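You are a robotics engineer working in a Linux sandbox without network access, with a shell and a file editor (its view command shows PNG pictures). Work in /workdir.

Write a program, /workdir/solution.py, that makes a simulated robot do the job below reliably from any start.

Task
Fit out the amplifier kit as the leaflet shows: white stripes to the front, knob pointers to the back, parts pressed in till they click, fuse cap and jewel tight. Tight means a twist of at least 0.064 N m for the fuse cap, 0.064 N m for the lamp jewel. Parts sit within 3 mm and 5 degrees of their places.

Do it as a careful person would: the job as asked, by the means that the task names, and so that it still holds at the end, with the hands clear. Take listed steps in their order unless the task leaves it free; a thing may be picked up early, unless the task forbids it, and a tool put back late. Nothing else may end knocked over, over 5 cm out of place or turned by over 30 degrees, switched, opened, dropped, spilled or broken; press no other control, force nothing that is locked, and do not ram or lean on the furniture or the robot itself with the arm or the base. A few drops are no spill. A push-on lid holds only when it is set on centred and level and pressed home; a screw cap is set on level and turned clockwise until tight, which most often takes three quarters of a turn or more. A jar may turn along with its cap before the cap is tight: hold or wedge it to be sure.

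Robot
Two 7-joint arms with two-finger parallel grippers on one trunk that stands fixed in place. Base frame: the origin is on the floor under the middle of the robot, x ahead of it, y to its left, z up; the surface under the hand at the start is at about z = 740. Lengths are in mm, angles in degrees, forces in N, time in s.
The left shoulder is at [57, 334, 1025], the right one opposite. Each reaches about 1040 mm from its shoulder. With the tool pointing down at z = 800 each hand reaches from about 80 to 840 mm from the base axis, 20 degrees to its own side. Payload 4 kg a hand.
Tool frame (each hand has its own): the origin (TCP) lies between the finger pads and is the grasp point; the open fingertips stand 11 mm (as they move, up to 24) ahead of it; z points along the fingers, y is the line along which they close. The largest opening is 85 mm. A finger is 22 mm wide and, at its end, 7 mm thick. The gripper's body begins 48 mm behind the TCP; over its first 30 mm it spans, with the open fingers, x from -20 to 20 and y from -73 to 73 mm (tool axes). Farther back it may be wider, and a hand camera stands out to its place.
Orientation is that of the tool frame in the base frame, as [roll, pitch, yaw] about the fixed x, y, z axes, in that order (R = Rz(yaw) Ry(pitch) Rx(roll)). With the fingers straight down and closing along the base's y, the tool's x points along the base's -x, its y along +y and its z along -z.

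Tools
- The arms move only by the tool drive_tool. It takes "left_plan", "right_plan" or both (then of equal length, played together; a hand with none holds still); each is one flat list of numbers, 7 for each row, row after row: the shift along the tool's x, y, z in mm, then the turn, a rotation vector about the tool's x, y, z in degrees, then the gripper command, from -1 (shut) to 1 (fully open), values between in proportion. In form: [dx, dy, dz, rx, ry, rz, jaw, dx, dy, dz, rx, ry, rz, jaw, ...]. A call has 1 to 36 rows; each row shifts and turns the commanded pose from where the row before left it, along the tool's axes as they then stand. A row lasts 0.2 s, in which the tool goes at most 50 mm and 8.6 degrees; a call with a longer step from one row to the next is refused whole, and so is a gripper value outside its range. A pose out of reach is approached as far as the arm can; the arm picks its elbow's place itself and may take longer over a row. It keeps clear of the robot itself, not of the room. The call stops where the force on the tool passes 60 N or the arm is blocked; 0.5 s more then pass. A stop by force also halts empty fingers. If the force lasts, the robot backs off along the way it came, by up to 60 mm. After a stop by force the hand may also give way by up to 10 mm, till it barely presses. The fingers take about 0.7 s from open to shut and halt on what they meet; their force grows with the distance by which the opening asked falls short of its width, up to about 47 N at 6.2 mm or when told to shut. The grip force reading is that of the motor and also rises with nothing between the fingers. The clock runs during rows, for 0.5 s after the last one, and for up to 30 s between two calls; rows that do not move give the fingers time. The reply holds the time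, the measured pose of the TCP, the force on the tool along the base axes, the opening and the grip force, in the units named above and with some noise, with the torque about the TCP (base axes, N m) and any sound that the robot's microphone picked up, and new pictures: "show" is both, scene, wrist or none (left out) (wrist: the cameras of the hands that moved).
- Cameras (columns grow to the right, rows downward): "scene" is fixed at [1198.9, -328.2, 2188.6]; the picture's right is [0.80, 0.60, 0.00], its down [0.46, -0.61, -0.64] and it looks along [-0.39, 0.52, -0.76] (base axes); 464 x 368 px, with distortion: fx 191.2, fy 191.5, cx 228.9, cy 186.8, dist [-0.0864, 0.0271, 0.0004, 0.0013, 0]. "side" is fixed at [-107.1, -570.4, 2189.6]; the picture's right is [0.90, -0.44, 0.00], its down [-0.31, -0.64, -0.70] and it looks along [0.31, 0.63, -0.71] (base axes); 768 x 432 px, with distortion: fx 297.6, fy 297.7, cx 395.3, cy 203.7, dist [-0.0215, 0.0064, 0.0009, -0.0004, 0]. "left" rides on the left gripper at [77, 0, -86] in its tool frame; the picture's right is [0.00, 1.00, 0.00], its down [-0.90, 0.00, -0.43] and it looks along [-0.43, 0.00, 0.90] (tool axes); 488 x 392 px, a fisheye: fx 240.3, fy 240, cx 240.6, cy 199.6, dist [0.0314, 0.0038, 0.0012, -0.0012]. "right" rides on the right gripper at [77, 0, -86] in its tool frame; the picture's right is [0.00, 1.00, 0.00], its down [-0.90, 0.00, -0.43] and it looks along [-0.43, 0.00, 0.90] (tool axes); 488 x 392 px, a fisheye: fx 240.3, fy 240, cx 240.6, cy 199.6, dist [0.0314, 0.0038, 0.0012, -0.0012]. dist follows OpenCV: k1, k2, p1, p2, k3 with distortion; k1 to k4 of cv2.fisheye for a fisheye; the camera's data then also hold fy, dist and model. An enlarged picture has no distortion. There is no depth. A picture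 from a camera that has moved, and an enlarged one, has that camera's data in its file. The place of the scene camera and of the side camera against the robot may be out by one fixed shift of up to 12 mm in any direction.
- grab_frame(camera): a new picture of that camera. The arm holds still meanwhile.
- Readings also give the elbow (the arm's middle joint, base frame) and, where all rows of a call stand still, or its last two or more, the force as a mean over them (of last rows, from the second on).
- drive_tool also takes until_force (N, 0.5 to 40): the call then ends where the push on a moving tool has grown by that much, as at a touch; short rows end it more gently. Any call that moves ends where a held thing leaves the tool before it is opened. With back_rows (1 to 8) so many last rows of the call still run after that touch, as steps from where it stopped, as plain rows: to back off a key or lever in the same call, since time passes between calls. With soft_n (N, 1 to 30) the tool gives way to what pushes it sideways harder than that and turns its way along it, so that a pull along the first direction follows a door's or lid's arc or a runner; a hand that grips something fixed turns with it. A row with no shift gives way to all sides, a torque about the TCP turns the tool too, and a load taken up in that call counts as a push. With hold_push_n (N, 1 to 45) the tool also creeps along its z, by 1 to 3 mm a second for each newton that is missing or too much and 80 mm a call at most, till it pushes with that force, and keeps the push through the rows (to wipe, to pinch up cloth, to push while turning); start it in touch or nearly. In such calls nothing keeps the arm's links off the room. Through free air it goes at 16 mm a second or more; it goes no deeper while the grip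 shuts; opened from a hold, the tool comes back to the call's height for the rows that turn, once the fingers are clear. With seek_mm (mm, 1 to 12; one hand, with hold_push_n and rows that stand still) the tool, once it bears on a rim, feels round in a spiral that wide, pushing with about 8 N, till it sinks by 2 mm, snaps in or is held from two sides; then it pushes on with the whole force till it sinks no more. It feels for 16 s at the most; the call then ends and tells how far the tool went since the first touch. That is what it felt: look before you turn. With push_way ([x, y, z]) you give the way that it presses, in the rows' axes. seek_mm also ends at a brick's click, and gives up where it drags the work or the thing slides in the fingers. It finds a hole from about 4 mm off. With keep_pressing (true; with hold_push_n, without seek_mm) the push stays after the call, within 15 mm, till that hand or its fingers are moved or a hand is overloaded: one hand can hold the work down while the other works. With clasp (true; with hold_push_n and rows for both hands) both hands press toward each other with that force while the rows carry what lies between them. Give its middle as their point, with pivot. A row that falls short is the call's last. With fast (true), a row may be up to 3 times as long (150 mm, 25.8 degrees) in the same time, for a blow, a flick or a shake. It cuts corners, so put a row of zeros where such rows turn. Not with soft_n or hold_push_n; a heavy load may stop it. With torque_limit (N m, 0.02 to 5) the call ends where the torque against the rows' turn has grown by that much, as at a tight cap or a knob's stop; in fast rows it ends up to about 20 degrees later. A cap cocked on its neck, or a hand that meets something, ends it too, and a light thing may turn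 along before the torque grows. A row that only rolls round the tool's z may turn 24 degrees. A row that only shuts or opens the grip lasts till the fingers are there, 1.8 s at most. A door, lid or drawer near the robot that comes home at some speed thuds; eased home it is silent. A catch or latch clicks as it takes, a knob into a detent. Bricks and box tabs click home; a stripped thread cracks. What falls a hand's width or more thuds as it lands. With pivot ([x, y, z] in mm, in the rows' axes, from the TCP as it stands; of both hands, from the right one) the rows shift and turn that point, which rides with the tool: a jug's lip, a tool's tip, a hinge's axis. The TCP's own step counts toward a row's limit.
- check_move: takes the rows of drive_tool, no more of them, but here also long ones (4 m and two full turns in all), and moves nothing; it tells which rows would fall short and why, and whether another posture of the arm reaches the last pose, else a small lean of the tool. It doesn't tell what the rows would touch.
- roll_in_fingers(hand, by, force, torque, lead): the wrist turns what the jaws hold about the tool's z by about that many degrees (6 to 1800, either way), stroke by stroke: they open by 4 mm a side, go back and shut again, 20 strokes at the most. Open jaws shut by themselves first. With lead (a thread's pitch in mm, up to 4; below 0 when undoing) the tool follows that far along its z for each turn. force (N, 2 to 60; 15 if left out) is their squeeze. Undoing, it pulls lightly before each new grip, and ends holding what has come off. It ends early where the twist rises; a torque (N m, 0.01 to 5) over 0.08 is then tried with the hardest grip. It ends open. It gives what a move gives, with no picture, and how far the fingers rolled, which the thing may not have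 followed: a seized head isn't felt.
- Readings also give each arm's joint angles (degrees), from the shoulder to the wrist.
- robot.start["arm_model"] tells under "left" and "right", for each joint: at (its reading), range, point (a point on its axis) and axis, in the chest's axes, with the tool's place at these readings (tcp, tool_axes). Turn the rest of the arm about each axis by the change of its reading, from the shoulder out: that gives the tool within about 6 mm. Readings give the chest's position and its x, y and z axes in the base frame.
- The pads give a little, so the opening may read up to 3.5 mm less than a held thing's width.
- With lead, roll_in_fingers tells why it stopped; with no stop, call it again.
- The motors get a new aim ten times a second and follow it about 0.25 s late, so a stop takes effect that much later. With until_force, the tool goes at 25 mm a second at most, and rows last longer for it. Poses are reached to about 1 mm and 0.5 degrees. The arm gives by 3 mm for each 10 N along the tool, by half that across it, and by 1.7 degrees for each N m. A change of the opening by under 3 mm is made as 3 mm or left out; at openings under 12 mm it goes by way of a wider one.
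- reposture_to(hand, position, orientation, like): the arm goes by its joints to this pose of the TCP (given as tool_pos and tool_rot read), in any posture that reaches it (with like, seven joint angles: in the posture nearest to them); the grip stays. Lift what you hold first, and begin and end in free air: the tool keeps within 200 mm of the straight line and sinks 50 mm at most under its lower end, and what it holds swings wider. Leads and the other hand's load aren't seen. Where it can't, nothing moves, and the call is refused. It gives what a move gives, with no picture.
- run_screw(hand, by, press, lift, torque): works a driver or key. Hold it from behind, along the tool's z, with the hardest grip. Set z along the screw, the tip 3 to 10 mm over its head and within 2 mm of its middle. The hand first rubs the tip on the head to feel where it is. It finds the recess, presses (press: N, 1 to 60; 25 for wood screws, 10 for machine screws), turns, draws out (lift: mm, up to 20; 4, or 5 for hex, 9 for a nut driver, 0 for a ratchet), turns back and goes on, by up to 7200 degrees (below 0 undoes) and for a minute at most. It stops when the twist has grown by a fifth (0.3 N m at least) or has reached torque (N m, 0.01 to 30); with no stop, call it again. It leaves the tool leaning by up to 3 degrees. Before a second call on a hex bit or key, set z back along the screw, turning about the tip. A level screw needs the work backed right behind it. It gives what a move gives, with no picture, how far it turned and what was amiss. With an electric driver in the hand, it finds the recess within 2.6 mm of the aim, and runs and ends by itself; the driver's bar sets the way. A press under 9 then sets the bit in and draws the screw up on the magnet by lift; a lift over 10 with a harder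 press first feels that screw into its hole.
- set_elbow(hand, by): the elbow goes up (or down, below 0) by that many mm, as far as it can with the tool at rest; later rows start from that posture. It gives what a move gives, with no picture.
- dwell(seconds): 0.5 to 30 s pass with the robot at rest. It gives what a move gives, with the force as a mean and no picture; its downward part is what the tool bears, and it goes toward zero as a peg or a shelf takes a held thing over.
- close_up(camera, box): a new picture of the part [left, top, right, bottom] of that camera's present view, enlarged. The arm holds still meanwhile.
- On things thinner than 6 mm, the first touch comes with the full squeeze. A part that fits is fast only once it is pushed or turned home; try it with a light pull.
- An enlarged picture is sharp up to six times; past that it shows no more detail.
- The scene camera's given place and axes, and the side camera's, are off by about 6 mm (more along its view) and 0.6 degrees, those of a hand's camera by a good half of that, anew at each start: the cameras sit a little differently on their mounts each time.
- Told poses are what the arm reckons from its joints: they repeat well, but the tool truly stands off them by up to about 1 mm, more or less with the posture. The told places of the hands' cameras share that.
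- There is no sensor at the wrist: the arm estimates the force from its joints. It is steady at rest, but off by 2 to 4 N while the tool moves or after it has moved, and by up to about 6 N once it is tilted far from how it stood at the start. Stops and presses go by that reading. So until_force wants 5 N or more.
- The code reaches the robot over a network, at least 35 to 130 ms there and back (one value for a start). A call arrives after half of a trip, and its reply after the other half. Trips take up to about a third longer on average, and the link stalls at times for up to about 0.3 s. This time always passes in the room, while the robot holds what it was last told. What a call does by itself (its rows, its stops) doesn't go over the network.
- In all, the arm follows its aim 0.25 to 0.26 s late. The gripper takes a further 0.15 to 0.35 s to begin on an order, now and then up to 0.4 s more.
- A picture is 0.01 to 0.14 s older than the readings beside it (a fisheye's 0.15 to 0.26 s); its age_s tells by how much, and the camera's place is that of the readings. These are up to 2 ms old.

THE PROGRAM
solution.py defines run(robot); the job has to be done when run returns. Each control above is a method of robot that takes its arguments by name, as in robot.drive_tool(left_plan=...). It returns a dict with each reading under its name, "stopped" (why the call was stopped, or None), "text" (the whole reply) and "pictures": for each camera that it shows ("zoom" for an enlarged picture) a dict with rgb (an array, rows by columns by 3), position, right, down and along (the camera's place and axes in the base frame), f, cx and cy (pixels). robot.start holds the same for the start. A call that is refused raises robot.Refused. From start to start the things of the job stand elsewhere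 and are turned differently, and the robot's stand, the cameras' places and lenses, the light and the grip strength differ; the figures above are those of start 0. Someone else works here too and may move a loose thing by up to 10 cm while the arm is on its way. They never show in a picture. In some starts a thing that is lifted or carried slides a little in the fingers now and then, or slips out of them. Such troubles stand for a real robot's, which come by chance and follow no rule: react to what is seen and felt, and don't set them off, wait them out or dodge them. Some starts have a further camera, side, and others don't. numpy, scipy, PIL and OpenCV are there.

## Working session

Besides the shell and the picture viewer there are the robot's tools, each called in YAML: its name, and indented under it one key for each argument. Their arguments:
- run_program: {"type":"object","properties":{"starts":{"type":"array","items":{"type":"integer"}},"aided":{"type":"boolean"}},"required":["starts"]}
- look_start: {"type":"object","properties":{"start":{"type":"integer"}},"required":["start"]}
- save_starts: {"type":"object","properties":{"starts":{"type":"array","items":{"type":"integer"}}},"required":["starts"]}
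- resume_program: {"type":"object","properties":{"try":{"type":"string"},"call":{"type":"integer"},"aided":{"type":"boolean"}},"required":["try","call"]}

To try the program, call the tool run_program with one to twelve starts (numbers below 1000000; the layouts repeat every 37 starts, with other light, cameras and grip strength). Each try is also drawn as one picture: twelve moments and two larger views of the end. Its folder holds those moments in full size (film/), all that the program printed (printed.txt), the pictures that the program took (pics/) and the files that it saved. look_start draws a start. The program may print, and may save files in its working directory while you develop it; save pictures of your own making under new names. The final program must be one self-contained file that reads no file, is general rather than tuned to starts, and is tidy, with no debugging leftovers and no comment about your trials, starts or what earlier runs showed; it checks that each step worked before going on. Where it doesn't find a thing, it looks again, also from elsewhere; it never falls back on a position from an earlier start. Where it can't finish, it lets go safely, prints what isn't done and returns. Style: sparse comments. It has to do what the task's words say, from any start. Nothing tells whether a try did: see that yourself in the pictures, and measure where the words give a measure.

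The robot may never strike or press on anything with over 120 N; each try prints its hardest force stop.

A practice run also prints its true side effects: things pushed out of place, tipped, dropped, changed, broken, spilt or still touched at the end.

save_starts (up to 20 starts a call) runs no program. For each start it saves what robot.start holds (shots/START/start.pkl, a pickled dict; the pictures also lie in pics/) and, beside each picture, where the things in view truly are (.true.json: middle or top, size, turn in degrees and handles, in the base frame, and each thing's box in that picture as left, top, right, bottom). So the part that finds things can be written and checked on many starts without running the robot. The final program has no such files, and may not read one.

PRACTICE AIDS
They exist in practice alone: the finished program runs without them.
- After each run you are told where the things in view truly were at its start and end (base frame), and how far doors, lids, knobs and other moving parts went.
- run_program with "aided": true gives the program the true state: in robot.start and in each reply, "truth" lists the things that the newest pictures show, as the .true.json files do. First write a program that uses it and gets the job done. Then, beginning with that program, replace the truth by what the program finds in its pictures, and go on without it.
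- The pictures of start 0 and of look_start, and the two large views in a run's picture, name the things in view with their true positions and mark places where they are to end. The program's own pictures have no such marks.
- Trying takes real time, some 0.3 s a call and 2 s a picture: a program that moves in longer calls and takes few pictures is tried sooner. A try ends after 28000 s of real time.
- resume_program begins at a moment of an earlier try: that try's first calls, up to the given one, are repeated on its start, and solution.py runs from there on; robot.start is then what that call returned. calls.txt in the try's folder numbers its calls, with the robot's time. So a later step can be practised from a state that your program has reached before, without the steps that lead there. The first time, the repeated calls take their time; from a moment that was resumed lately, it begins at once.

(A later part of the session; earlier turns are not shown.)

```bash
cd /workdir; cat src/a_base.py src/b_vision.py
```

```text
"""Fits out the amplifier kit: finds the parts with the hand cameras and seats them in the leaflet's order."""
from dataclasses import dataclass, replace
from functools import cached_property, lru_cache
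from itertools import product

import cv2
import numpy as np
from scipy.optimize import least_squares
from scipy.spatial.transform import Rotation

UP = np.array([0., 0., 1.])
TABLE, TRAY_FLOOR, TRAY_RIM, BLOCK_TOP, STAND_TOP, DECK, SOCKET_TOP = 740., 746., 750., 757.5, 762., 796., 811.
BOARD, PITCH, RIM, SPIGOT = 100., 66., 6., 12.


@dataclass
class Kind:
    """A part as a solid of revolution, with heights counted from its lower end."""
    walls: list         # (from height, radius, to height, radius, colour)
    face: tuple         # colour of the top, its dome's height and radius, radius of a ring on it
    clear: float        # how well its outline agrees with a clear picture of it
    grip: tuple         # height at which it is held, its width there, lowest height for a fingertip
    rim: float          # height at which its lower end meets its place
    seat: float         # height of its lower end when home
    count: int = 1
    plug: bool = False
    keyed: bool = False

    @property
    def length(self):
        return self.walls[-1][2] + self.face[1]

    @property
    def radius(self):
        return max(max(w[1], w[3]) for w in self.walls)

    @property
    def rest(self):
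        """Lying on a level surface: the height of its middle, and the slope of its axis."""
        middle, points = self.length / 2, [w[k:k + 2] for w in self.walls for k in (0, 2)]
        return max((r0 + (r1 - r0) * (middle - z0) / (z1 - z0), (r1 - r0) / (z1 - z0))
                   for (z0, r0), (z1, r1) in product(points, points) if z0 < middle < z1)


KINDS = {
    'rectifier': Kind([(12, 16, 37.5, 16, 'orange'), (37.5, 14.5, 67, 21.5, 'glass'), (67, 21.5, 84, 14.5, 'glass'),
                       (84, 14.5, 94, 14.5, 'glass')],
                      ('metal', 10, 14.2, 0), 0.47, (68, 43, 40), 811, 797.8, 1, True, True),
    'output': Kind([(12, 16, 37.5, 16, 'black'), (37.5, 18.5, 89, 18.5, 'glass')],
                   ('metal', 9.5, 18, 0), 0.36, (70, 37, 40), 811, 797.8, 2, True, True),
    'capacitor': Kind([(12, 16.5, 24, 16.5, 'black'), (24, 16.5, 74, 16.5, 'green')],
                      ('metal', 0, 0, 13), 0.45, (55, 33, 26), 811, 797.8, 2, True, True),
    'preamp': Kind([(12, 14.5, 31.5, 14.5, 'red'), (31.5, 13.5, 63, 13.5, 'glass')],
                   ('metal', 9, 13, 0), 0.45, (50, 27, 33), 811, 797.8, 4, True, True),
    'shield': Kind([(0, 18.5, 80, 18.5, None)], ('metal', 0, 0, 8), 0.5, (64, 37, 30), 811, 796, 4),
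    'fuse': Kind([(0, 3.15, 6, 3.15, None), (6, 3, 26, 3, 'glass'), (26, 3.15, 32, 2.9, None)],
                 ('metal', 0, 0, 0), 0.35, (27, 6.3, 17.5), 812, 796),
    'cap': Kind([(0, 11.5, 35.5, 11.5, 'black')], ('black', 0, 0, 0), 0.45, (27, 23, 12), 812, 799),
    'jewel': Kind([(0, 12, 14, 12, None)], ('red', 6, 9.5, 0), 0.6, (10, 24, 1.5), 803, 799),
    'knob': Kind([(0, 13, 3, 13, 'cream'), (3, 9.7, 18, 9.7, 'cream')],
                 ('cream', 0, 0, 0), 0.55, (13, 19.3, 3.8), 810, 798, 4, keyed=True),
}

# Places in the chassis frame (x along it, y to its back), grouped as the leaflet's steps.
STEPS = [
    [('rectifier', -72, 64), ('output', 0, 64), ('output', 72, 64)],
    [('capacitor', -160, -8), ('capacitor', 160, -8)],
    [('preamp', x, -4) for x in (-90, -30, 30, 90)],
    [('shield', x, -4) for x in (-90, -30, 30, 90)],
    [('fuse', -162, -70)],
    [('cap', -162, -70), ('jewel', 162, -70)],
    [('knob', x, -66) for x in (-90, -30, 30, 90)],
]
SCREWED = ('cap', 'jewel')
SOCKETS = np.array([place[1:] for step in STEPS[:3] for place in step], float)


def rot(axis, degrees):
    return Rotation.from_rotvec(np.multiply.outer(degrees, axis), degrees=True).as_matrix()


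def unit(v):
    return v / (np.linalg.norm(v, axis=-1, keepdims=True) + 1e-9)


def heading(degrees):
    a = np.radians(degrees)
    return np.stack([np.cos(a), np.sin(a), 0 * a], -1)


def bearing(v):
    return np.degrees(np.arctan2(v[..., 1], v[..., 0]))


def wrap(degrees):
    return (degrees + 180) % 360 - 180


def grid(*axes):
    return np.stack(np.meshgrid(*axes, indexing='ij'), -1).reshape(-1, len(axes)).astype(float)


def ramp(x, zero, one):
    return np.clip((x - zero) / (one - zero), 0, 1)


# ---------------------------------------------------------------- pictures

BINS = 8
COLOURS = ['red', 'orange', 'green', 'black', 'cream', 'metal', 'wood', 'blue', 'mat', 'ground']
MAT_HUE = np.array([0., -0.23])


class Camera:
    """What is learnt about a hand camera: how it sits on its mount (mm, degrees) and its colour cast."""

    def __init__(self):
        self.fix, self.cast = np.zeros(6), np.zeros(2)

    def balance(self, views):
        """Takes the commonest greenish hue in the pictures for the mat's."""
        hues = np.concatenate([view.hues()[0][::6, ::6].reshape(-1, 2) for view in views])
        hue = MAT_HUE
        for _ in range(10):
            hue = np.average(hues, 0, np.exp(-((hues - hue) ** 2).sum(1) / 0.005) + 1e-12)
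        self.cast = self.cast + hue - MAT_HUE


class View:
    """An undistorted picture with its camera."""

    def __init__(self, picture, camera):
        self.picture, self.camera, self.rgb, self.f = picture, camera, picture['rgb'], picture['f']
        self.centre = np.array([picture['cx'], picture['cy']]) - 0.5
        self.correct()

    def correct(self):
        u, _, v = np.linalg.svd(np.stack([self.picture[k] for k in ('right', 'down', 'along')], 1))
        self.eye = self.picture['position'] + u @ v @ self.camera.fix[:3]
        self.axes = u @ v @ Rotation.from_rotvec(self.camera.fix[3:], degrees=True).as_matrix()

    def project(self, points):
        c = (points - self.eye) @ self.axes
        return self.centre + self.f * c[..., :2] / np.maximum(c[..., 2:], 1)

    def sees(self, points, border=0):
        uv = self.project(points)
        return ((uv >= border) & (uv <= np.array(self.rgb.shape[1::-1]) - 1 - border)).all(-1)

    def sample(self, points, image=None):
        uv = self.project(points).astype(np.float32)
        return cv2.remap(self.rgb if image is None else image, uv[..., 0], uv[..., 1], cv2.INTER_LINEAR)

    def plan(self, middle, half, step, yaw=0., image=None):
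        """The picture as seen on the level plane through `middle`; columns run along x, rows along y."""
        g = np.arange(-half, half + step / 2, step)
        return self.sample(middle + g[None, :, None] * heading(yaw) + g[:, None, None] * heading(yaw + 90), image)

    def logs(self, floor):
        return np.log(cv2.GaussianBlur(self.rgb.astype(np.float32), (0, 0), 1.1) + floor)

    def hues(self):
        logs = self.logs(6)
        return logs[..., ::2] - logs[..., 1:2] - self.camera.cast.astype(np.float32), logs

    @cached_property
    def colours(self):
        hues, logs = self.hues()
        u, v = hues.transpose(2, 0, 1)
        light = logs[..., 1] - np.clip(np.percentile(logs[::4, ::4, 1], 65), np.log(60), np.log(110))

        def near(u0, v0, du, dv):
            return ramp(np.hypot((u - u0) / du, (v - v0) / dv), 1.6, 0.8)
        maps = dict(red=ramp(u, 0.5, 0.75) * ramp(v, -0.85, -0.65),
                    orange=ramp(u, 0.3, 0.42) * ramp(v, -0.65, -0.85),
                    green=ramp(u, -0.1, -0.25) * ramp(v, -0.27, -0.4),
                    black=ramp(light, -0.2, -0.55) * ramp(np.hypot(u - 0.12, v + 0.25), 0.48, 0.33),
                    cream=near(0.15, -0.36, 0.1, 0.12) * ramp(light, -0.5, 0.1),
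                    metal=near(0.12, -0.17, 0.09, 0.13) * ramp(light, -1.1, -0.7),
                    wood=near(0.33, -0.58, 0.15, 0.2),
                    blue=ramp(v - u, -0.1, 0.1),
                    mat=near(*MAT_HUE, 0.07, 0.09))
        maps['ground'] = np.maximum(maps['mat'], maps['wood'])
        return (1 + 254 * np.array([maps[c] for c in COLOURS])).astype(np.uint8)

    @cached_property
    def edges(self):
        strength, angle = thin_edges(self.logs(25))
        return [(255 * strength * ramp(np.cos(2 * angle - 2 * np.pi * b / BINS), 0.45, 0.87)).astype(np.uint8)
                for b in range(BINS)]

    @lru_cache(20)
    def evidence(self, spread):
        """Maps of edges by direction, widened by `spread` pixels, then of colours; 0 only on the border."""
        disc = cv2.getStructuringElement(cv2.MORPH_ELLIPSE, (2 * spread + 1,) * 2)
        maps = [cv2.GaussianBlur(cv2.dilate(edge, disc), (0, 0), 0.3 + 0.45 * spread) for edge in self.edges]
        clutter = [cv2.blur(maps[b - BINS // 2], (2 * spread + 7,) * 2) for b in range(BINS)]
        maps = np.concatenate([[cv2.max(cv2.addWeighted(a, 1, b, -0.7, 0), 1) for a, b in zip(maps, clutter)],
                               self.colours])
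        maps[:, [0, -1]] = maps[:, :, [0, -1]] = 0
        return maps

    def edge_maps(self, point, along):
        d = self.project(point + along) - self.project(point)
        return np.round(np.arctan2(d[..., 0], -d[..., 1]) * BINS / np.pi).astype(int) % BINS


def thin_edges(logs):
    gx, gy = cv2.Sobel(logs, -1, 1, 0, scale=1 / 8), cv2.Sobel(logs, -1, 0, 1, scale=1 / 8)
    xx, yy, xy = (gx * gx).sum(-1), (gy * gy).sum(-1), (gx * gy).sum(-1)
    angle = 0.5 * np.arctan2(2 * xy, xx - yy)
    size = np.sqrt(0.5 * (xx + yy + np.hypot(xx - yy, 2 * xy)))
    y, x = np.indices(size.shape, np.float32)
    crest = np.ones(size.shape, bool)
    for s in (-1, 1):
        crest &= size >= cv2.remap(size, x + s * np.cos(angle), y + s * np.sin(angle), cv2.INTER_LINEAR)
    noise = max(np.percentile(size, 25), 0.002)
    return crest * ramp(size, 2.5 * noise, 2.5 * noise + 0.035) ** 0.7, angle


# ---------------------------------------------------------------- outlines of the parts

def marks_of(kind):
    """Rows of (height, radius, angle, slope, role, weight, map); the roles are named in `outline`."""
    rows, rings = [], {}
    for z0, r0, z1, r1, colour in kind.walls:
        trust = 0.6 if colour == 'glass' else 1
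        n = int(np.clip((z1 - z0) / 5, 1, 8))
        for t, s in grid((np.arange(n) + 0.5) / n, (-1, 1)):
            rows.append((z0 + t * (z1 - z0), r0 + t * (r1 - r0), s, (r1 - r0) / (z1 - z0), 0, trust * (z1 - z0) / n, 0))
        if colour != 'glass':
            rings.update({(z0, round(r0)): r0, (z1, round(r1)): r1})
        if colour in COLOURS:
            rows += [(z0 + t * (z1 - z0), r0, a, 0, 3, (z1 - z0) * r0 / 3, BINS + COLOURS.index(colour))
                     for t in (0.25, 0.75) for a in (-0.7, 0.3, 0.7)]
    colour, height, radius, ring = kind.face
    top, wide = kind.walls[-1][2:4]
    if height:
        if colour != 'metal':
            rings[top, round(radius)] = radius
        rows += [(top, radius, a, 0, 2, radius * np.pi / 10, 0) for a in np.arange(20) * np.pi / 10]
    if ring:
        rings[top, round(ring)] = ring
    for (z, _), r in rings.items():
        rows += [(z, r, a, 0, 1, r * np.pi / 8, 0) for a in np.arange(16) * np.pi / 8]
    r = 0.5 * (ring + wide) if 0 < ring < wide / 2 else 0.5 * (radius or wide)
    rows += [(top + 0.85 * height, r, a, np.inf, 3, wide ** 2 / (16 if colour == 'metal' else 4),
              BINS + COLOURS.index(colour)) for a in (0.4, 2, 3.5, 5.1)]
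    rows += [(t * kind.length, kind.radius + 4, s, 0, 4, 1, BINS + COLOURS.index('ground'))
             for t, s in grid((0.15, 0.5, 0.85), (-1, 1))]
    return np.array(rows).T


MARKS = {name: marks_of(kind) for name, kind in KINDS.items()}


def outline(name, view, foot, axis):
    """For each pose, the part's marks in space with their evidence maps and weights."""
    kind = KINDS[name]
    z, r, angle, slope, role, length, layer = MARKS[name]
    flank, _, dome, paint, ground = (role == k for k in range(5))
    on_top = np.isinf(slope)
    slope = np.where(on_top, 0, slope)
    high = ((view.eye - foot) * axis).sum(-1, keepdims=True)
    out = view.eye - foot - high * axis
    far = np.linalg.norm(out, axis=-1, keepdims=True) + 1e-6
    frame = np.stack([out / far, np.cross(axis, out / far), axis], 1)

    graze = (r + slope * (high - z)) / far
    phi = np.where(flank | ground, angle * np.arccos(np.clip(graze, -1, 1)), angle)
    shown = ~flank | (abs(graze) < 1)
    c, s, one = np.cos(phi), np.sin(phi), np.ones_like(phi)
    point = np.stack([r * c, r * s, z * one], -1)
    along = np.where(flank[:, None], np.stack([slope * c, slope * s, one], -1), np.stack([-s, c, 0 * one], -1))
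    solids = [(w[0], w[2], min(w[1], w[3]) * (0.75 if w[4] == 'glass' else 1)) for w in kind.walls]
    if kind.face[1]:
        _, height, radius, _ = kind.face
        top = kind.walls[-1][2]
        lean = np.arctan2(far, (high - top) * radius / height)
        c, s = c[:, dome], s[:, dome]
        point[:, dome] = np.stack([radius * c * np.cos(lean), radius * s, top - height * c * np.sin(lean)], -1)
        along[:, dome] = unit(np.stack([-radius * s * np.cos(lean), radius * c, height * s * np.sin(lean)], -1))
        shown[:, dome] = c < 1.3 * np.cos(lean) ** 4
        solids.append((top, top + 0.55 * height, 0.8 * radius))

    ray = np.stack([far, 0 * far, high], -1) - point
    nearest = -(point[..., :2] * ray[..., :2]).sum(-1) / ((ray[..., :2] ** 2).sum(-1) + 1e-9)
    rise = np.where(abs(ray[..., 2]) < 1e-3, 1e-3, ray[..., 2])
    for z0, z1, radius in solids:
        a, b = (z0 + 0.3 - point[..., 2]) / rise, (z1 - 0.3 - point[..., 2]) / rise
        a, b = np.maximum(np.minimum(a, b), 0), np.maximum(a, b)
        t = np.clip(nearest, a, b)
        shown &= (b <= a) | (np.hypot(*(point[..., i] + t * ray[..., i] for i in (0, 1))) > radius - 0.3)

    ray = unit(ray)
    facing = np.where(on_top, ray[..., 2], (ray[..., :2] * unit(point[..., :2])).sum(-1))
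    weight = shown * length * np.where(paint, np.maximum(facing, 0), np.linalg.norm(np.cross(along, ray), axis=-1))
    for chosen in (role < 3, paint, ground):
        weight[:, chosen] /= weight[:, chosen].sum(1, keepdims=True) + 1e-6
    point = foot[:, None] + point @ frame
    layer = np.where(role < 3, view.edge_maps(point, along @ frame), layer.astype(int))
    return point, layer, weight[..., None] * np.stack([role < 3, paint, ground], -1)


def border(half, height, layer, weight, centre=(0, 0), count=8):
    """Marks along a level rectangle, as rows of (x, y, height, direction, map, weight); map -1 is an edge."""
    layer = BINS + COLOURS.index(layer) if layer else -1
    half, rows = np.broadcast_to(half, 2), []
    for t, s in grid((np.arange(count) + 0.5) * 2 / count - 1, (-1, 1)):
        rows += [(t * half[0], s * half[1], 0), (s * half[0], t * half[1], 90)]
    return [(centre[0] + x, centre[1] + y, height, a, layer, weight / len(rows)) for x, y, a in rows]


PATTERNS = {name: np.array(rows).T for name, rows in dict(
    chassis=border((200, 100), DECK, None, 1, count=6) + border((190, 92), DECK, 'blue', 0.7, count=4)
    + border((110, 34), DECK, 'blue', 0.3, count=2)
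    + [mark for x in (-160, 160) for mark in border((25, 12), 858, 'black', 0.25, (x, 70), 1)]
    + [mark for x, y in SOCKETS for mark in border(12, SOCKET_TOP, 'cream', 1 / 9, (x, y), 1)[:2]],
    block=border(BOARD, BLOCK_TOP, None, 1) + border(BOARD - 6, BLOCK_TOP, 'wood', 1, count=5)
    + border(BOARD + 12, TABLE, 'mat', 1, count=5),
    tray=border(BOARD, TRAY_RIM, None, 0.5) + border(BOARD - RIM, TRAY_RIM, None, 0.5)
    + border(BOARD - 6, TRAY_RIM, 'wood', 1, count=5) + border(BOARD + 12, TABLE, 'mat', 1, count=5),
    stand=border(12, STAND_TOP, None, 1, count=5) + border(8, STAND_TOP, 'wood', 1, count=1)
    + border(18, TRAY_FLOOR, 'ground', 1, count=1),
).items()}


def pattern(name, view, origin, axis):
    """As `outline`, for the chassis and the boards; `axis` is their x."""
    x, y, z, angle, layer, weight = PATTERNS[name]
    frame = np.stack([axis, np.cross(UP, axis), np.broadcast_to(UP, axis.shape)], 1)
    point = origin[:, None] + np.stack([x, y, z], -1) @ frame
    main = np.isin(layer - BINS, [COLOURS.index('wood'), COLOURS.index('blue')])
    groups = np.stack([layer < 0, main, (layer >= 0) & ~main], -1)
    layer = np.where(layer < 0, view.edge_maps(point, heading(angle) @ frame), layer.astype(int))
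    return point, layer, np.broadcast_to(weight[:, None] * groups, (*layer.shape, 3))


def agreement(name, views, foot, axis, shifts, spread):
    """How well edges, colours and surroundings bear out the thing at each pose and shift, about 1 for a clear part."""
    total, seen = np.zeros((2, len(foot), len(shifts), 3), np.float32)
    for view in views:
        if name in KINDS:
            near = view.sees(foot + axis * KINDS[name].length / 2, -20)
        else:
            near = view.sees(foot + UP * TABLE, -150)
        if not near.any():
            continue
        point, layer, weight = (outline if name in KINDS else pattern)(name, view, foot[near], axis[near])
        a, b = ((point - view.eye) @ view.axes).astype(np.float32), (shifts @ view.axes).astype(np.float32)
        maps = view.evidence(max(1, round(spread * view.f / max(a[..., 2].mean(), 60))))
        _, rows, columns = maps.shape
        x, y, depth = (a[:, None, :, i] + b[None, :, None, i] for i in range(3))
        scale = np.float32(view.f) / np.maximum(depth, 1)
        x = np.clip(x * scale + np.float32(view.centre[0] + 0.5), 0, columns - 1).astype(np.int32)
        y = np.clip(y * scale + np.float32(view.centre[1] + 0.5), 0, rows - 1).astype(np.int32)
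        found = maps.ravel()[(layer * rows * columns).astype(np.int32)[:, None] + y * columns + x]
        weight = weight.astype(np.float32)
        total[near] += found @ weight / 255
        seen[near] += (found > 0) @ weight
    edges, colours, surroundings = np.moveaxis(total / np.maximum(seen, 1), -1, 0)
    return edges * (0.35 + 0.65 * colours) * (0.6 + 0.4 * surroundings) / (KINDS[name].clear if name in KINDS else 0.42)
```

```bash
cd /workdir; cat src/c_find.py
```

```text
# ---------------------------------------------------------------- finding things

@dataclass
class Frame:
    """Where the chassis or a board stands; its origin is at height 0."""
    origin: np.ndarray
    yaw: float

    def at(self, x, y, z):
        return self.origin + rot(UP, self.yaw) @ (x, y, z)

    def covers(self, points, half):
        return (abs((points - self.origin) @ rot(UP, self.yaw))[..., :2] < half).all(-1)


def best_of(name, views, foot, axis, shifts, spread):
    """For each pose, its best score and the foot that gave it."""
    scores = np.concatenate([agreement(name, views, foot[i:i + 250], axis[i:i + 250], shifts, spread)
                             for i in range(0, len(foot), 250)])
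    return scores.max(1), foot + shifts[scores.argmax(1)]


def refine(name, views, foot, axis, steps, turn=0., pitch=0., rise=0.):
    """Coarse-to-fine search round a pose; `turn` and `pitch` are degrees, `rise` mm, for each mm of step."""
    half = KINDS[name].length / 2 if name in KINDS else 0
    level = unit(np.cross(axis, UP)) if abs(axis[2]) < 0.9 else heading(0.)
    score = 0
    for step in steps:
        around, five = step * np.arange(-3, 4), step * np.arange(-2, 3)
        turns = grid(five * turn if turn else [0], five * pitch if pitch else [0])
        axes = rot(unit(np.cross(level, axis)), turns[:, 0]) @ rot(level, turns[:, 1]) @ axis
        feet = foot + half * (axis - axes)
        scores, feet = best_of(name, views, feet, axes, grid(around, around, five * rise if rise else [0]), step)
        k = scores.argmax()
        score, foot, axis = scores[k], feet[k], axes[k]
    return score, foot, axis


def refit(name, views, frame, steps=(1, 0.4)):
    score, origin, axis = refine(name, views, frame.origin, heading(frame.yaw), steps, turn=0.5)
    return score, Frame(origin, bearing(axis))


def find_frames(name, views, width, period):
    """The likeliest places of the chassis or a board, as (score, frame), the best first."""
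    poses = grid(np.arange(400, 801, 80), np.arange(-width, width + 1, 80), [0], np.arange(0, period, 5))
    around = np.arange(-36, 40, 8)
    scores, feet = best_of(name, views, poses[:, :3], heading(poses[:, 3]), grid(around, around, [0]), 4.5)
    found = []
    for _ in range(8):
        k = scores.argmax()
        found.append(refit(name, views, Frame(feet[k], poses[k, 3]), (3, 1.5, 0.6)))
        scores[(np.linalg.norm(feet - feet[k], axis=1) < 30) & (abs(wrap(poses[:, 3] - poses[k, 3])) < 90)] = 0
    return sorted(found, key=lambda fit: -fit[0])


def find_boards(views):
    """The valve block and the tray, told apart by the tray's rim, with the lower of their scores."""
    found = find_frames('block', views, 560, 90)
    blocks = [found[0], max(found, key=lambda fit: fit[0] * (np.linalg.norm(fit[1].origin - found[0][1].origin) > 180))]
    trays = [refit('tray', views, frame, (2, 1, 0.5)) for _, frame in blocks]
    k = int(np.argmax([tray[0] - block[0] for tray, block in zip(trays, blocks)]))
    return min(blocks[1 - k][0], trays[k][0]), blocks[1 - k][1], trays[k][1]


FINE = 0.25


def dots(angles, radius, size, inner, outer):
    g = np.arange(-outer, outer + FINE / 2, FINE)
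    x, y = np.meshgrid(g, g)
    distance = np.min([np.hypot(x - a, y - b) for a, b, _ in radius * heading(angles)], 0)
    mask = (np.hypot(x, y) > inner) & (np.hypot(x, y) < outer) & ~((abs(x) < 3) & (y < 0) & (y > -7.5))
    return ramp(distance, size + 0.4, size - 0.4).astype(np.float32), mask.astype(np.float32)


PIN_HOLES, DIAL = dots(np.arange(22.5, 360, 45), 8.73, 1.7, 6, 11.5), dots(np.arange(-45, 226, 27), 16.4, 1.1, 14, 19)
LANDMARKS = [(x, y, SOCKET_TOP) for x, y in SOCKETS] + [(x, y, DECK) for _, x, y in STEPS[-1]]


def sightings(view, chassis, reach):
    """The sockets and dials that the picture shows within `reach` of their places, as (landmark, point)."""
    found = []
    for landmark in LANDMARKS:
        (template, mask), sign = (PIN_HOLES, -1) if landmark[2] == SOCKET_TOP else (DIAL, 1)
        middle = chassis.at(*landmark)
        if not view.sees(middle + 16 * heading(np.arange(0., 360, 45))).all():
            continue
        patch = view.plan(middle, len(template) // 2 * FINE + reach, FINE, chassis.yaw)[..., 0].astype(np.float32)
        match = np.nan_to_num(sign * cv2.matchTemplate(patch, template, cv2.TM_CCOEFF_NORMED, mask=mask), posinf=0)
        j, i = np.unravel_index(match.argmax(), match.shape)
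        if 0.62 < match[j, i] <= 1 and min(i, j) > 0 and max(i, j) < len(match) - 1:
            x, y = ((k + 0.5 * (a - c) / (a - 2 * b + c - 1e-9)) * FINE - reach
                    for k, (a, b, c) in ((i, match[j, i - 1:i + 2]), (j, match[j - 1:j + 2, i])))
            found.append((landmark, chassis.at(landmark[0] + x, landmark[1] + y, landmark[2])))
    return found


def adjust(views, chassis, reach, cameras=()):
    """Fits the chassis, and the mounts of those cameras, to the landmarks; also tells how many were seen."""
    seen = [(view, [(mark, view.project(point)) for mark, point in sightings(view, chassis, reach)]) for view in views]
    seen = [(view, *map(np.array, zip(*marks))) for view, marks in seen if marks]
    count = sum(len(marks) for _, marks, _ in seen)
    if count < 3:
        return chassis, count

    def misses(x):
        for camera, fix in zip(cameras, x[3:].reshape(-1, 6)):
            camera.fix = fix.copy()
        for view in views:
            view.correct()
        out = [x[3:] * np.tile([0.05, 0.05, 0.05, 0.4, 0.4, 0.4], len(cameras))]
        for view, marks, pixels in seen:
            points = np.r_[x[:2], 0] + marks @ rot(UP, x[2]).T
            size = np.linalg.norm(points - view.eye, axis=1, keepdims=True) / view.f
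            out.append(((view.project(points) - pixels) * size).ravel())
        return np.concatenate(out)
    x = np.concatenate([chassis.origin[:2], [chassis.yaw], *(camera.fix for camera in cameras)])
    x = least_squares(misses, x, loss='cauchy', f_scale=reach / 10).x
    misses(x)
    return Frame(np.r_[x[:2], 0], x[2]), count


@dataclass(eq=False)
class Part:
    name: str
    foot: np.ndarray            # middle of its lower end
    axis: np.ndarray
    mark: np.ndarray = None     # the way its stripe faces; for a knob, away from its pointer
    home: tuple = None          # the place on the chassis at which it sits
    fast: bool = False          # pressed or screwed home
    score: float = 0.

    @property
    def kind(self):
        return KINDS[self.name]

    @property
    def upright(self):
        return self.axis[2] > 0.9

    @property
    def middle(self):
        return self.foot + self.axis * self.kind.length / 2

    @property
    def frame(self):
        """Its axes: toward its mark if that is known, else upward or ahead; sideways; along it."""
        x = self.mark if self.mark is not None else heading(0.) if abs(self.axis[2]) > 0.9 else UP
        y = unit(np.cross(self.axis, x))
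        return np.stack([np.cross(y, self.axis), y, self.axis], 1)

    def moved(self, p, R):
        return replace(self, foot=p + R @ self.foot, axis=R @ self.axis, mark=R @ self.frame[:, 0])

    def obstacles(self):
        if self.upright:
            steps = [(self.kind.walls[-1][3], self.kind.length)]
            steps += [(r0, z1 if r1 == r0 else (z0 + z1) / 2) for z0, r0, z1, r1, _ in self.kind.walls
                      if r0 > steps[0][0] + 0.5]
            return [(*(self.foot + z * self.axis)[:2], 0, 0, 0, r, self.foot[2] + z) for r, z in steps]
        top = self.middle[2] + abs(self.axis[2]) * self.kind.length / 2 + self.kind.radius
        return [(*self.middle[:2], bearing(self.axis), self.kind.length / 2, self.kind.radius, 0, top)]

    def overlaps(self, other):
        a, b = (p.foot + np.outer(np.linspace(0.2, 0.8, 5) * p.kind.length, p.axis) for p in (self, other))
        return np.linalg.norm(a[:, None] - b, axis=-1).min() < 0.8 * (self.kind.radius + other.kind.radius)


def laid(name, point, yaw):
    """The part lying on a level surface, with its middle over the point."""
    height, slope = KINDS[name].rest
    axis = unit(heading(yaw) + slope * UP)
    return Part(name, point + height * UP - axis * KINDS[name].length / 2, axis)


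def score_of(part, views):
    return agreement(part.name, views, part.foot[None], part.axis[None], np.zeros((1, 3)), 0.5)[0, 0]


def fitted(part, views, steps, free=False):
    """The part where the pictures show it, scored; if `free`, its height and slope are sought too."""
    turn = 2.5 * (not part.upright)
    _, foot, axis = refine(part.name, views, part.foot, part.axis, steps, turn, turn * free, free)
    part = replace(part, foot=foot, axis=axis)
    return replace(part, score=score_of(part, views))


def read_mark(part, view):
    """The contrast of the part's stripe or pointer in the picture, and the way that its mark then faces."""
    angles, frame = np.arange(0., 360, 0.5), part.frame
    out, round_it = heading(angles) @ frame.T, heading(angles + 90) @ frame.T
    blue = cv2.GaussianBlur(np.log(view.rgb[..., 2] + np.float32(12)), (0, 0), 0.7)
    if part.kind.plug:
        low, radius, high = part.kind.walls[0][:3]
        line = part.foot + np.linspace(low + 2, high - 2, 9)[:, None, None] * part.axis + (radius + 0.5) * out
        shown, half = out @ unit(np.cross(part.axis, np.cross(view.eye - part.foot, part.axis))) > 0.4, 1.5
    else:
        line = part.foot + (part.kind.length + 0.3) * part.axis - np.linspace(4, 9, 9)[:, None, None] * out
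        shown, half, blue = True, 0.8, -blue
    left, *middle, right = (view.sample(line + k * half * round_it, blue) for k in (-2.2, -0.5, 0, 0.5, 2.2))
    contrast = np.median(np.mean(middle, 0) - np.maximum(left, right), 0) * shown * view.sees(line[4], 3)
    k = contrast.argmax()
    weight = np.maximum(contrast - 0.4 * contrast[k], 0) * (abs(wrap(angles - angles[k])) < 15)
    return contrast[k], unit(weight @ out)


def clear_mark(part, views):
    """The way that the part's mark faces, if one of the pictures shows it plainly."""
    contrast, mark = max((read_mark(part, view) for view in views), key=lambda found: found[0])
    return mark if contrast > 0.28 else None


class Bench:
    """What is known of the things on the table."""

    def __init__(self):
        self.chassis = self.block = self.tray = self.stand = None
        self.back = 740.
        self.parts = []

    @property
    def holes(self):
        return np.array([self.block.at(x, y, BLOCK_TOP - SPIGOT) for x, y in PITCH * grid((-1, 0, 1), (-1, 0, 1))])

    def target(self, place):
        name, x, y = place
        return Part(name, self.chassis.at(x, y, KINDS[name].seat), UP, heading(self.chassis.yaw - 90), place)

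    def level(self, points):
        return np.select([self.chassis.covers(points, (200, 100)), self.block.covers(points, BOARD),
                          self.tray.covers(points, BOARD)], [DECK, BLOCK_TOP, TRAY_FLOOR], TABLE)

    def obstacles(self, but=None):
        """Rows of (x, y, yaw, half length, half width, corner radius, top); the leaflet slopes up behind the kit."""
        rows = [(self.back + 500 + 20 * k, 0, 0, 500, 2000, 0, TABLE + 35 * (k + 1)) for k in range(9)]
        if self.tray is None:
            return rows + [(0, 0, 0, 2000, 2000, 0, 870)]
        rows.append((0, 0, 0, 2000, 2000, 0, TABLE))
        boxes = [(self.chassis, 0, 0, 200, 100, 0, DECK), (self.block, 0, 0, BOARD, BOARD, 0, BLOCK_TOP),
                 (self.tray, 0, 0, BOARD, BOARD, 0, TRAY_FLOOR)]
        for s in (-1, 1):
            boxes += [(self.chassis, s * 160, 70, 36, 27, 0, 858), (self.chassis, s * 162, -70, 0, 0, 8, 812),
                      (self.tray, s * (BOARD - RIM / 2), 0, RIM / 2, BOARD, 0, TRAY_RIM),
                      (self.tray, 0, s * (BOARD - RIM / 2), BOARD, RIM / 2, 0, TRAY_RIM)]
        boxes += [(self.chassis, x, y, 0, 0, 16 if z > DECK else 3, SOCKET_TOP) for x, y, z in LANDMARKS]
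        if self.stand is not None:
            boxes.append((self.stand, 0, 0, 12, 12, 0, STAND_TOP))
        rows += [(*frame.at(x, y, 0)[:2], frame.yaw, *size) for frame, x, y, *size in boxes]
        return rows + [row for part in self.parts if part is not but for row in part.obstacles()]

    def mark_back(self):
        """Notes how far back the kit reaches."""
        corners = [frame.at(x * a, y * b, 0)[0] for x, y in grid((-1, 1), (-1, 1)) for frame, a, b in
                   ((self.chassis, 200, 100), (self.block, BOARD, BOARD), (self.tray, BOARD, BOARD))]
        ends = [max(part.foot[0], 2 * part.middle[0] - part.foot[0]) + part.kind.radius for part in self.parts]
        self.back = max(self.back, max(corners) + 25, *np.add(ends, 5))

    def guesses(self, name, views, middle, half, lying, count):
        """The best matches for a part that stands or lies within `half` of the middle, on whatever is there."""
        kind = KINDS[name]
        tiles = middle * (1, 1, 0) + grid(*(np.arange(-h, h + 1, 32) for h in np.broadcast_to(half, 2)), [0])
        tiles = tiles[tiles[:, 0] < self.back + 48]
        levels = self.level(tiles[:, None] + grid((-15, 15), (-15, 15), [0]))
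        spots = np.unique((tiles[:, None] + levels[..., None] * UP).reshape(-1, 3), axis=0)
        if not len(spots):
            return []
        axes = heading(np.arange(0., 360, 15)) if lying else UP[None]
        axis, foot = np.tile(axes, (len(spots), 1)), np.repeat(spots, len(axes), 0)
        level = foot[:, 2].copy()
        if lying:
            foot = foot + UP * kind.radius - axis * kind.length / 2
        step = 4 if lying and name != 'fuse' else 2
        around = np.arange(step / 2 - 16, 16, step)
        scores, feet = best_of(name, views, foot, axis, grid(around, around, [0]), 0.55 * step)
        middles = feet + axis * kind.length / 2
        scores[self.level(middles) != level] = 0
        found = []
        while len(found) < count and scores.max() > 0.15:
            k = scores.argmax()
            score, foot, way = refine(name, views, feet[k], axis[k], (1.5, 0.6), turn=3 * lying, pitch=1.5 * lying)
            found.append(Part(name, foot, way, score=score))
            scores[(np.linalg.norm(middles - middles[k], axis=1) < 20) & (axis @ axis[k] > -0.5)] = 0
        return found

    def in_holes(self, name, views):
        places = self.holes if KINDS[name].plug else [self.stand.at(0, 0, TRAY_FLOOR)] * (name == 'fuse')
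        fits = [refine(name, views, place, UP, (0.6, 0.3)) for place in places]
        return [Part(name, foot, UP, score=score) for score, foot, _ in fits]

    def find_stand(self, views):
        """The fuse's little block stands in a corner of the tray."""
        fits = [refit('stand', views, Frame(self.tray.at(x, y, 0), self.tray.yaw), (1.5, 0.5))
                for x, y in PITCH * grid((-1, 1), (-1, 1))]
        self.stand = max(fits, key=lambda fit: fit[0])[1]

    def missing(self):
        return [name for name, kind in KINDS.items() if sum(p.name == name for p in self.parts) < kind.count]

    def admit(self, guesses, least=0.62):
        for part in sorted(guesses, key=lambda p: -p.score):
            if part.score >= least and part.name in self.missing() and not any(map(part.overlaps, self.parts)):
                for target in (self.target(place) for step in STEPS for place in step if place[0] == part.name):
                    if part.upright and np.linalg.norm(part.foot - target.foot) < 6:
                        part.home = target.home
                self.parts.append(part)

    def candidates(self, names, views, middle, half, count):
        found = [part for name in names for part in self.in_holes(name, views)]
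        found += [part for name in names for lying in (False, True)
                  for part in self.guesses(name, views, middle, half, lying, count)]
        return sorted(found, key=lambda part: -part.score)
```

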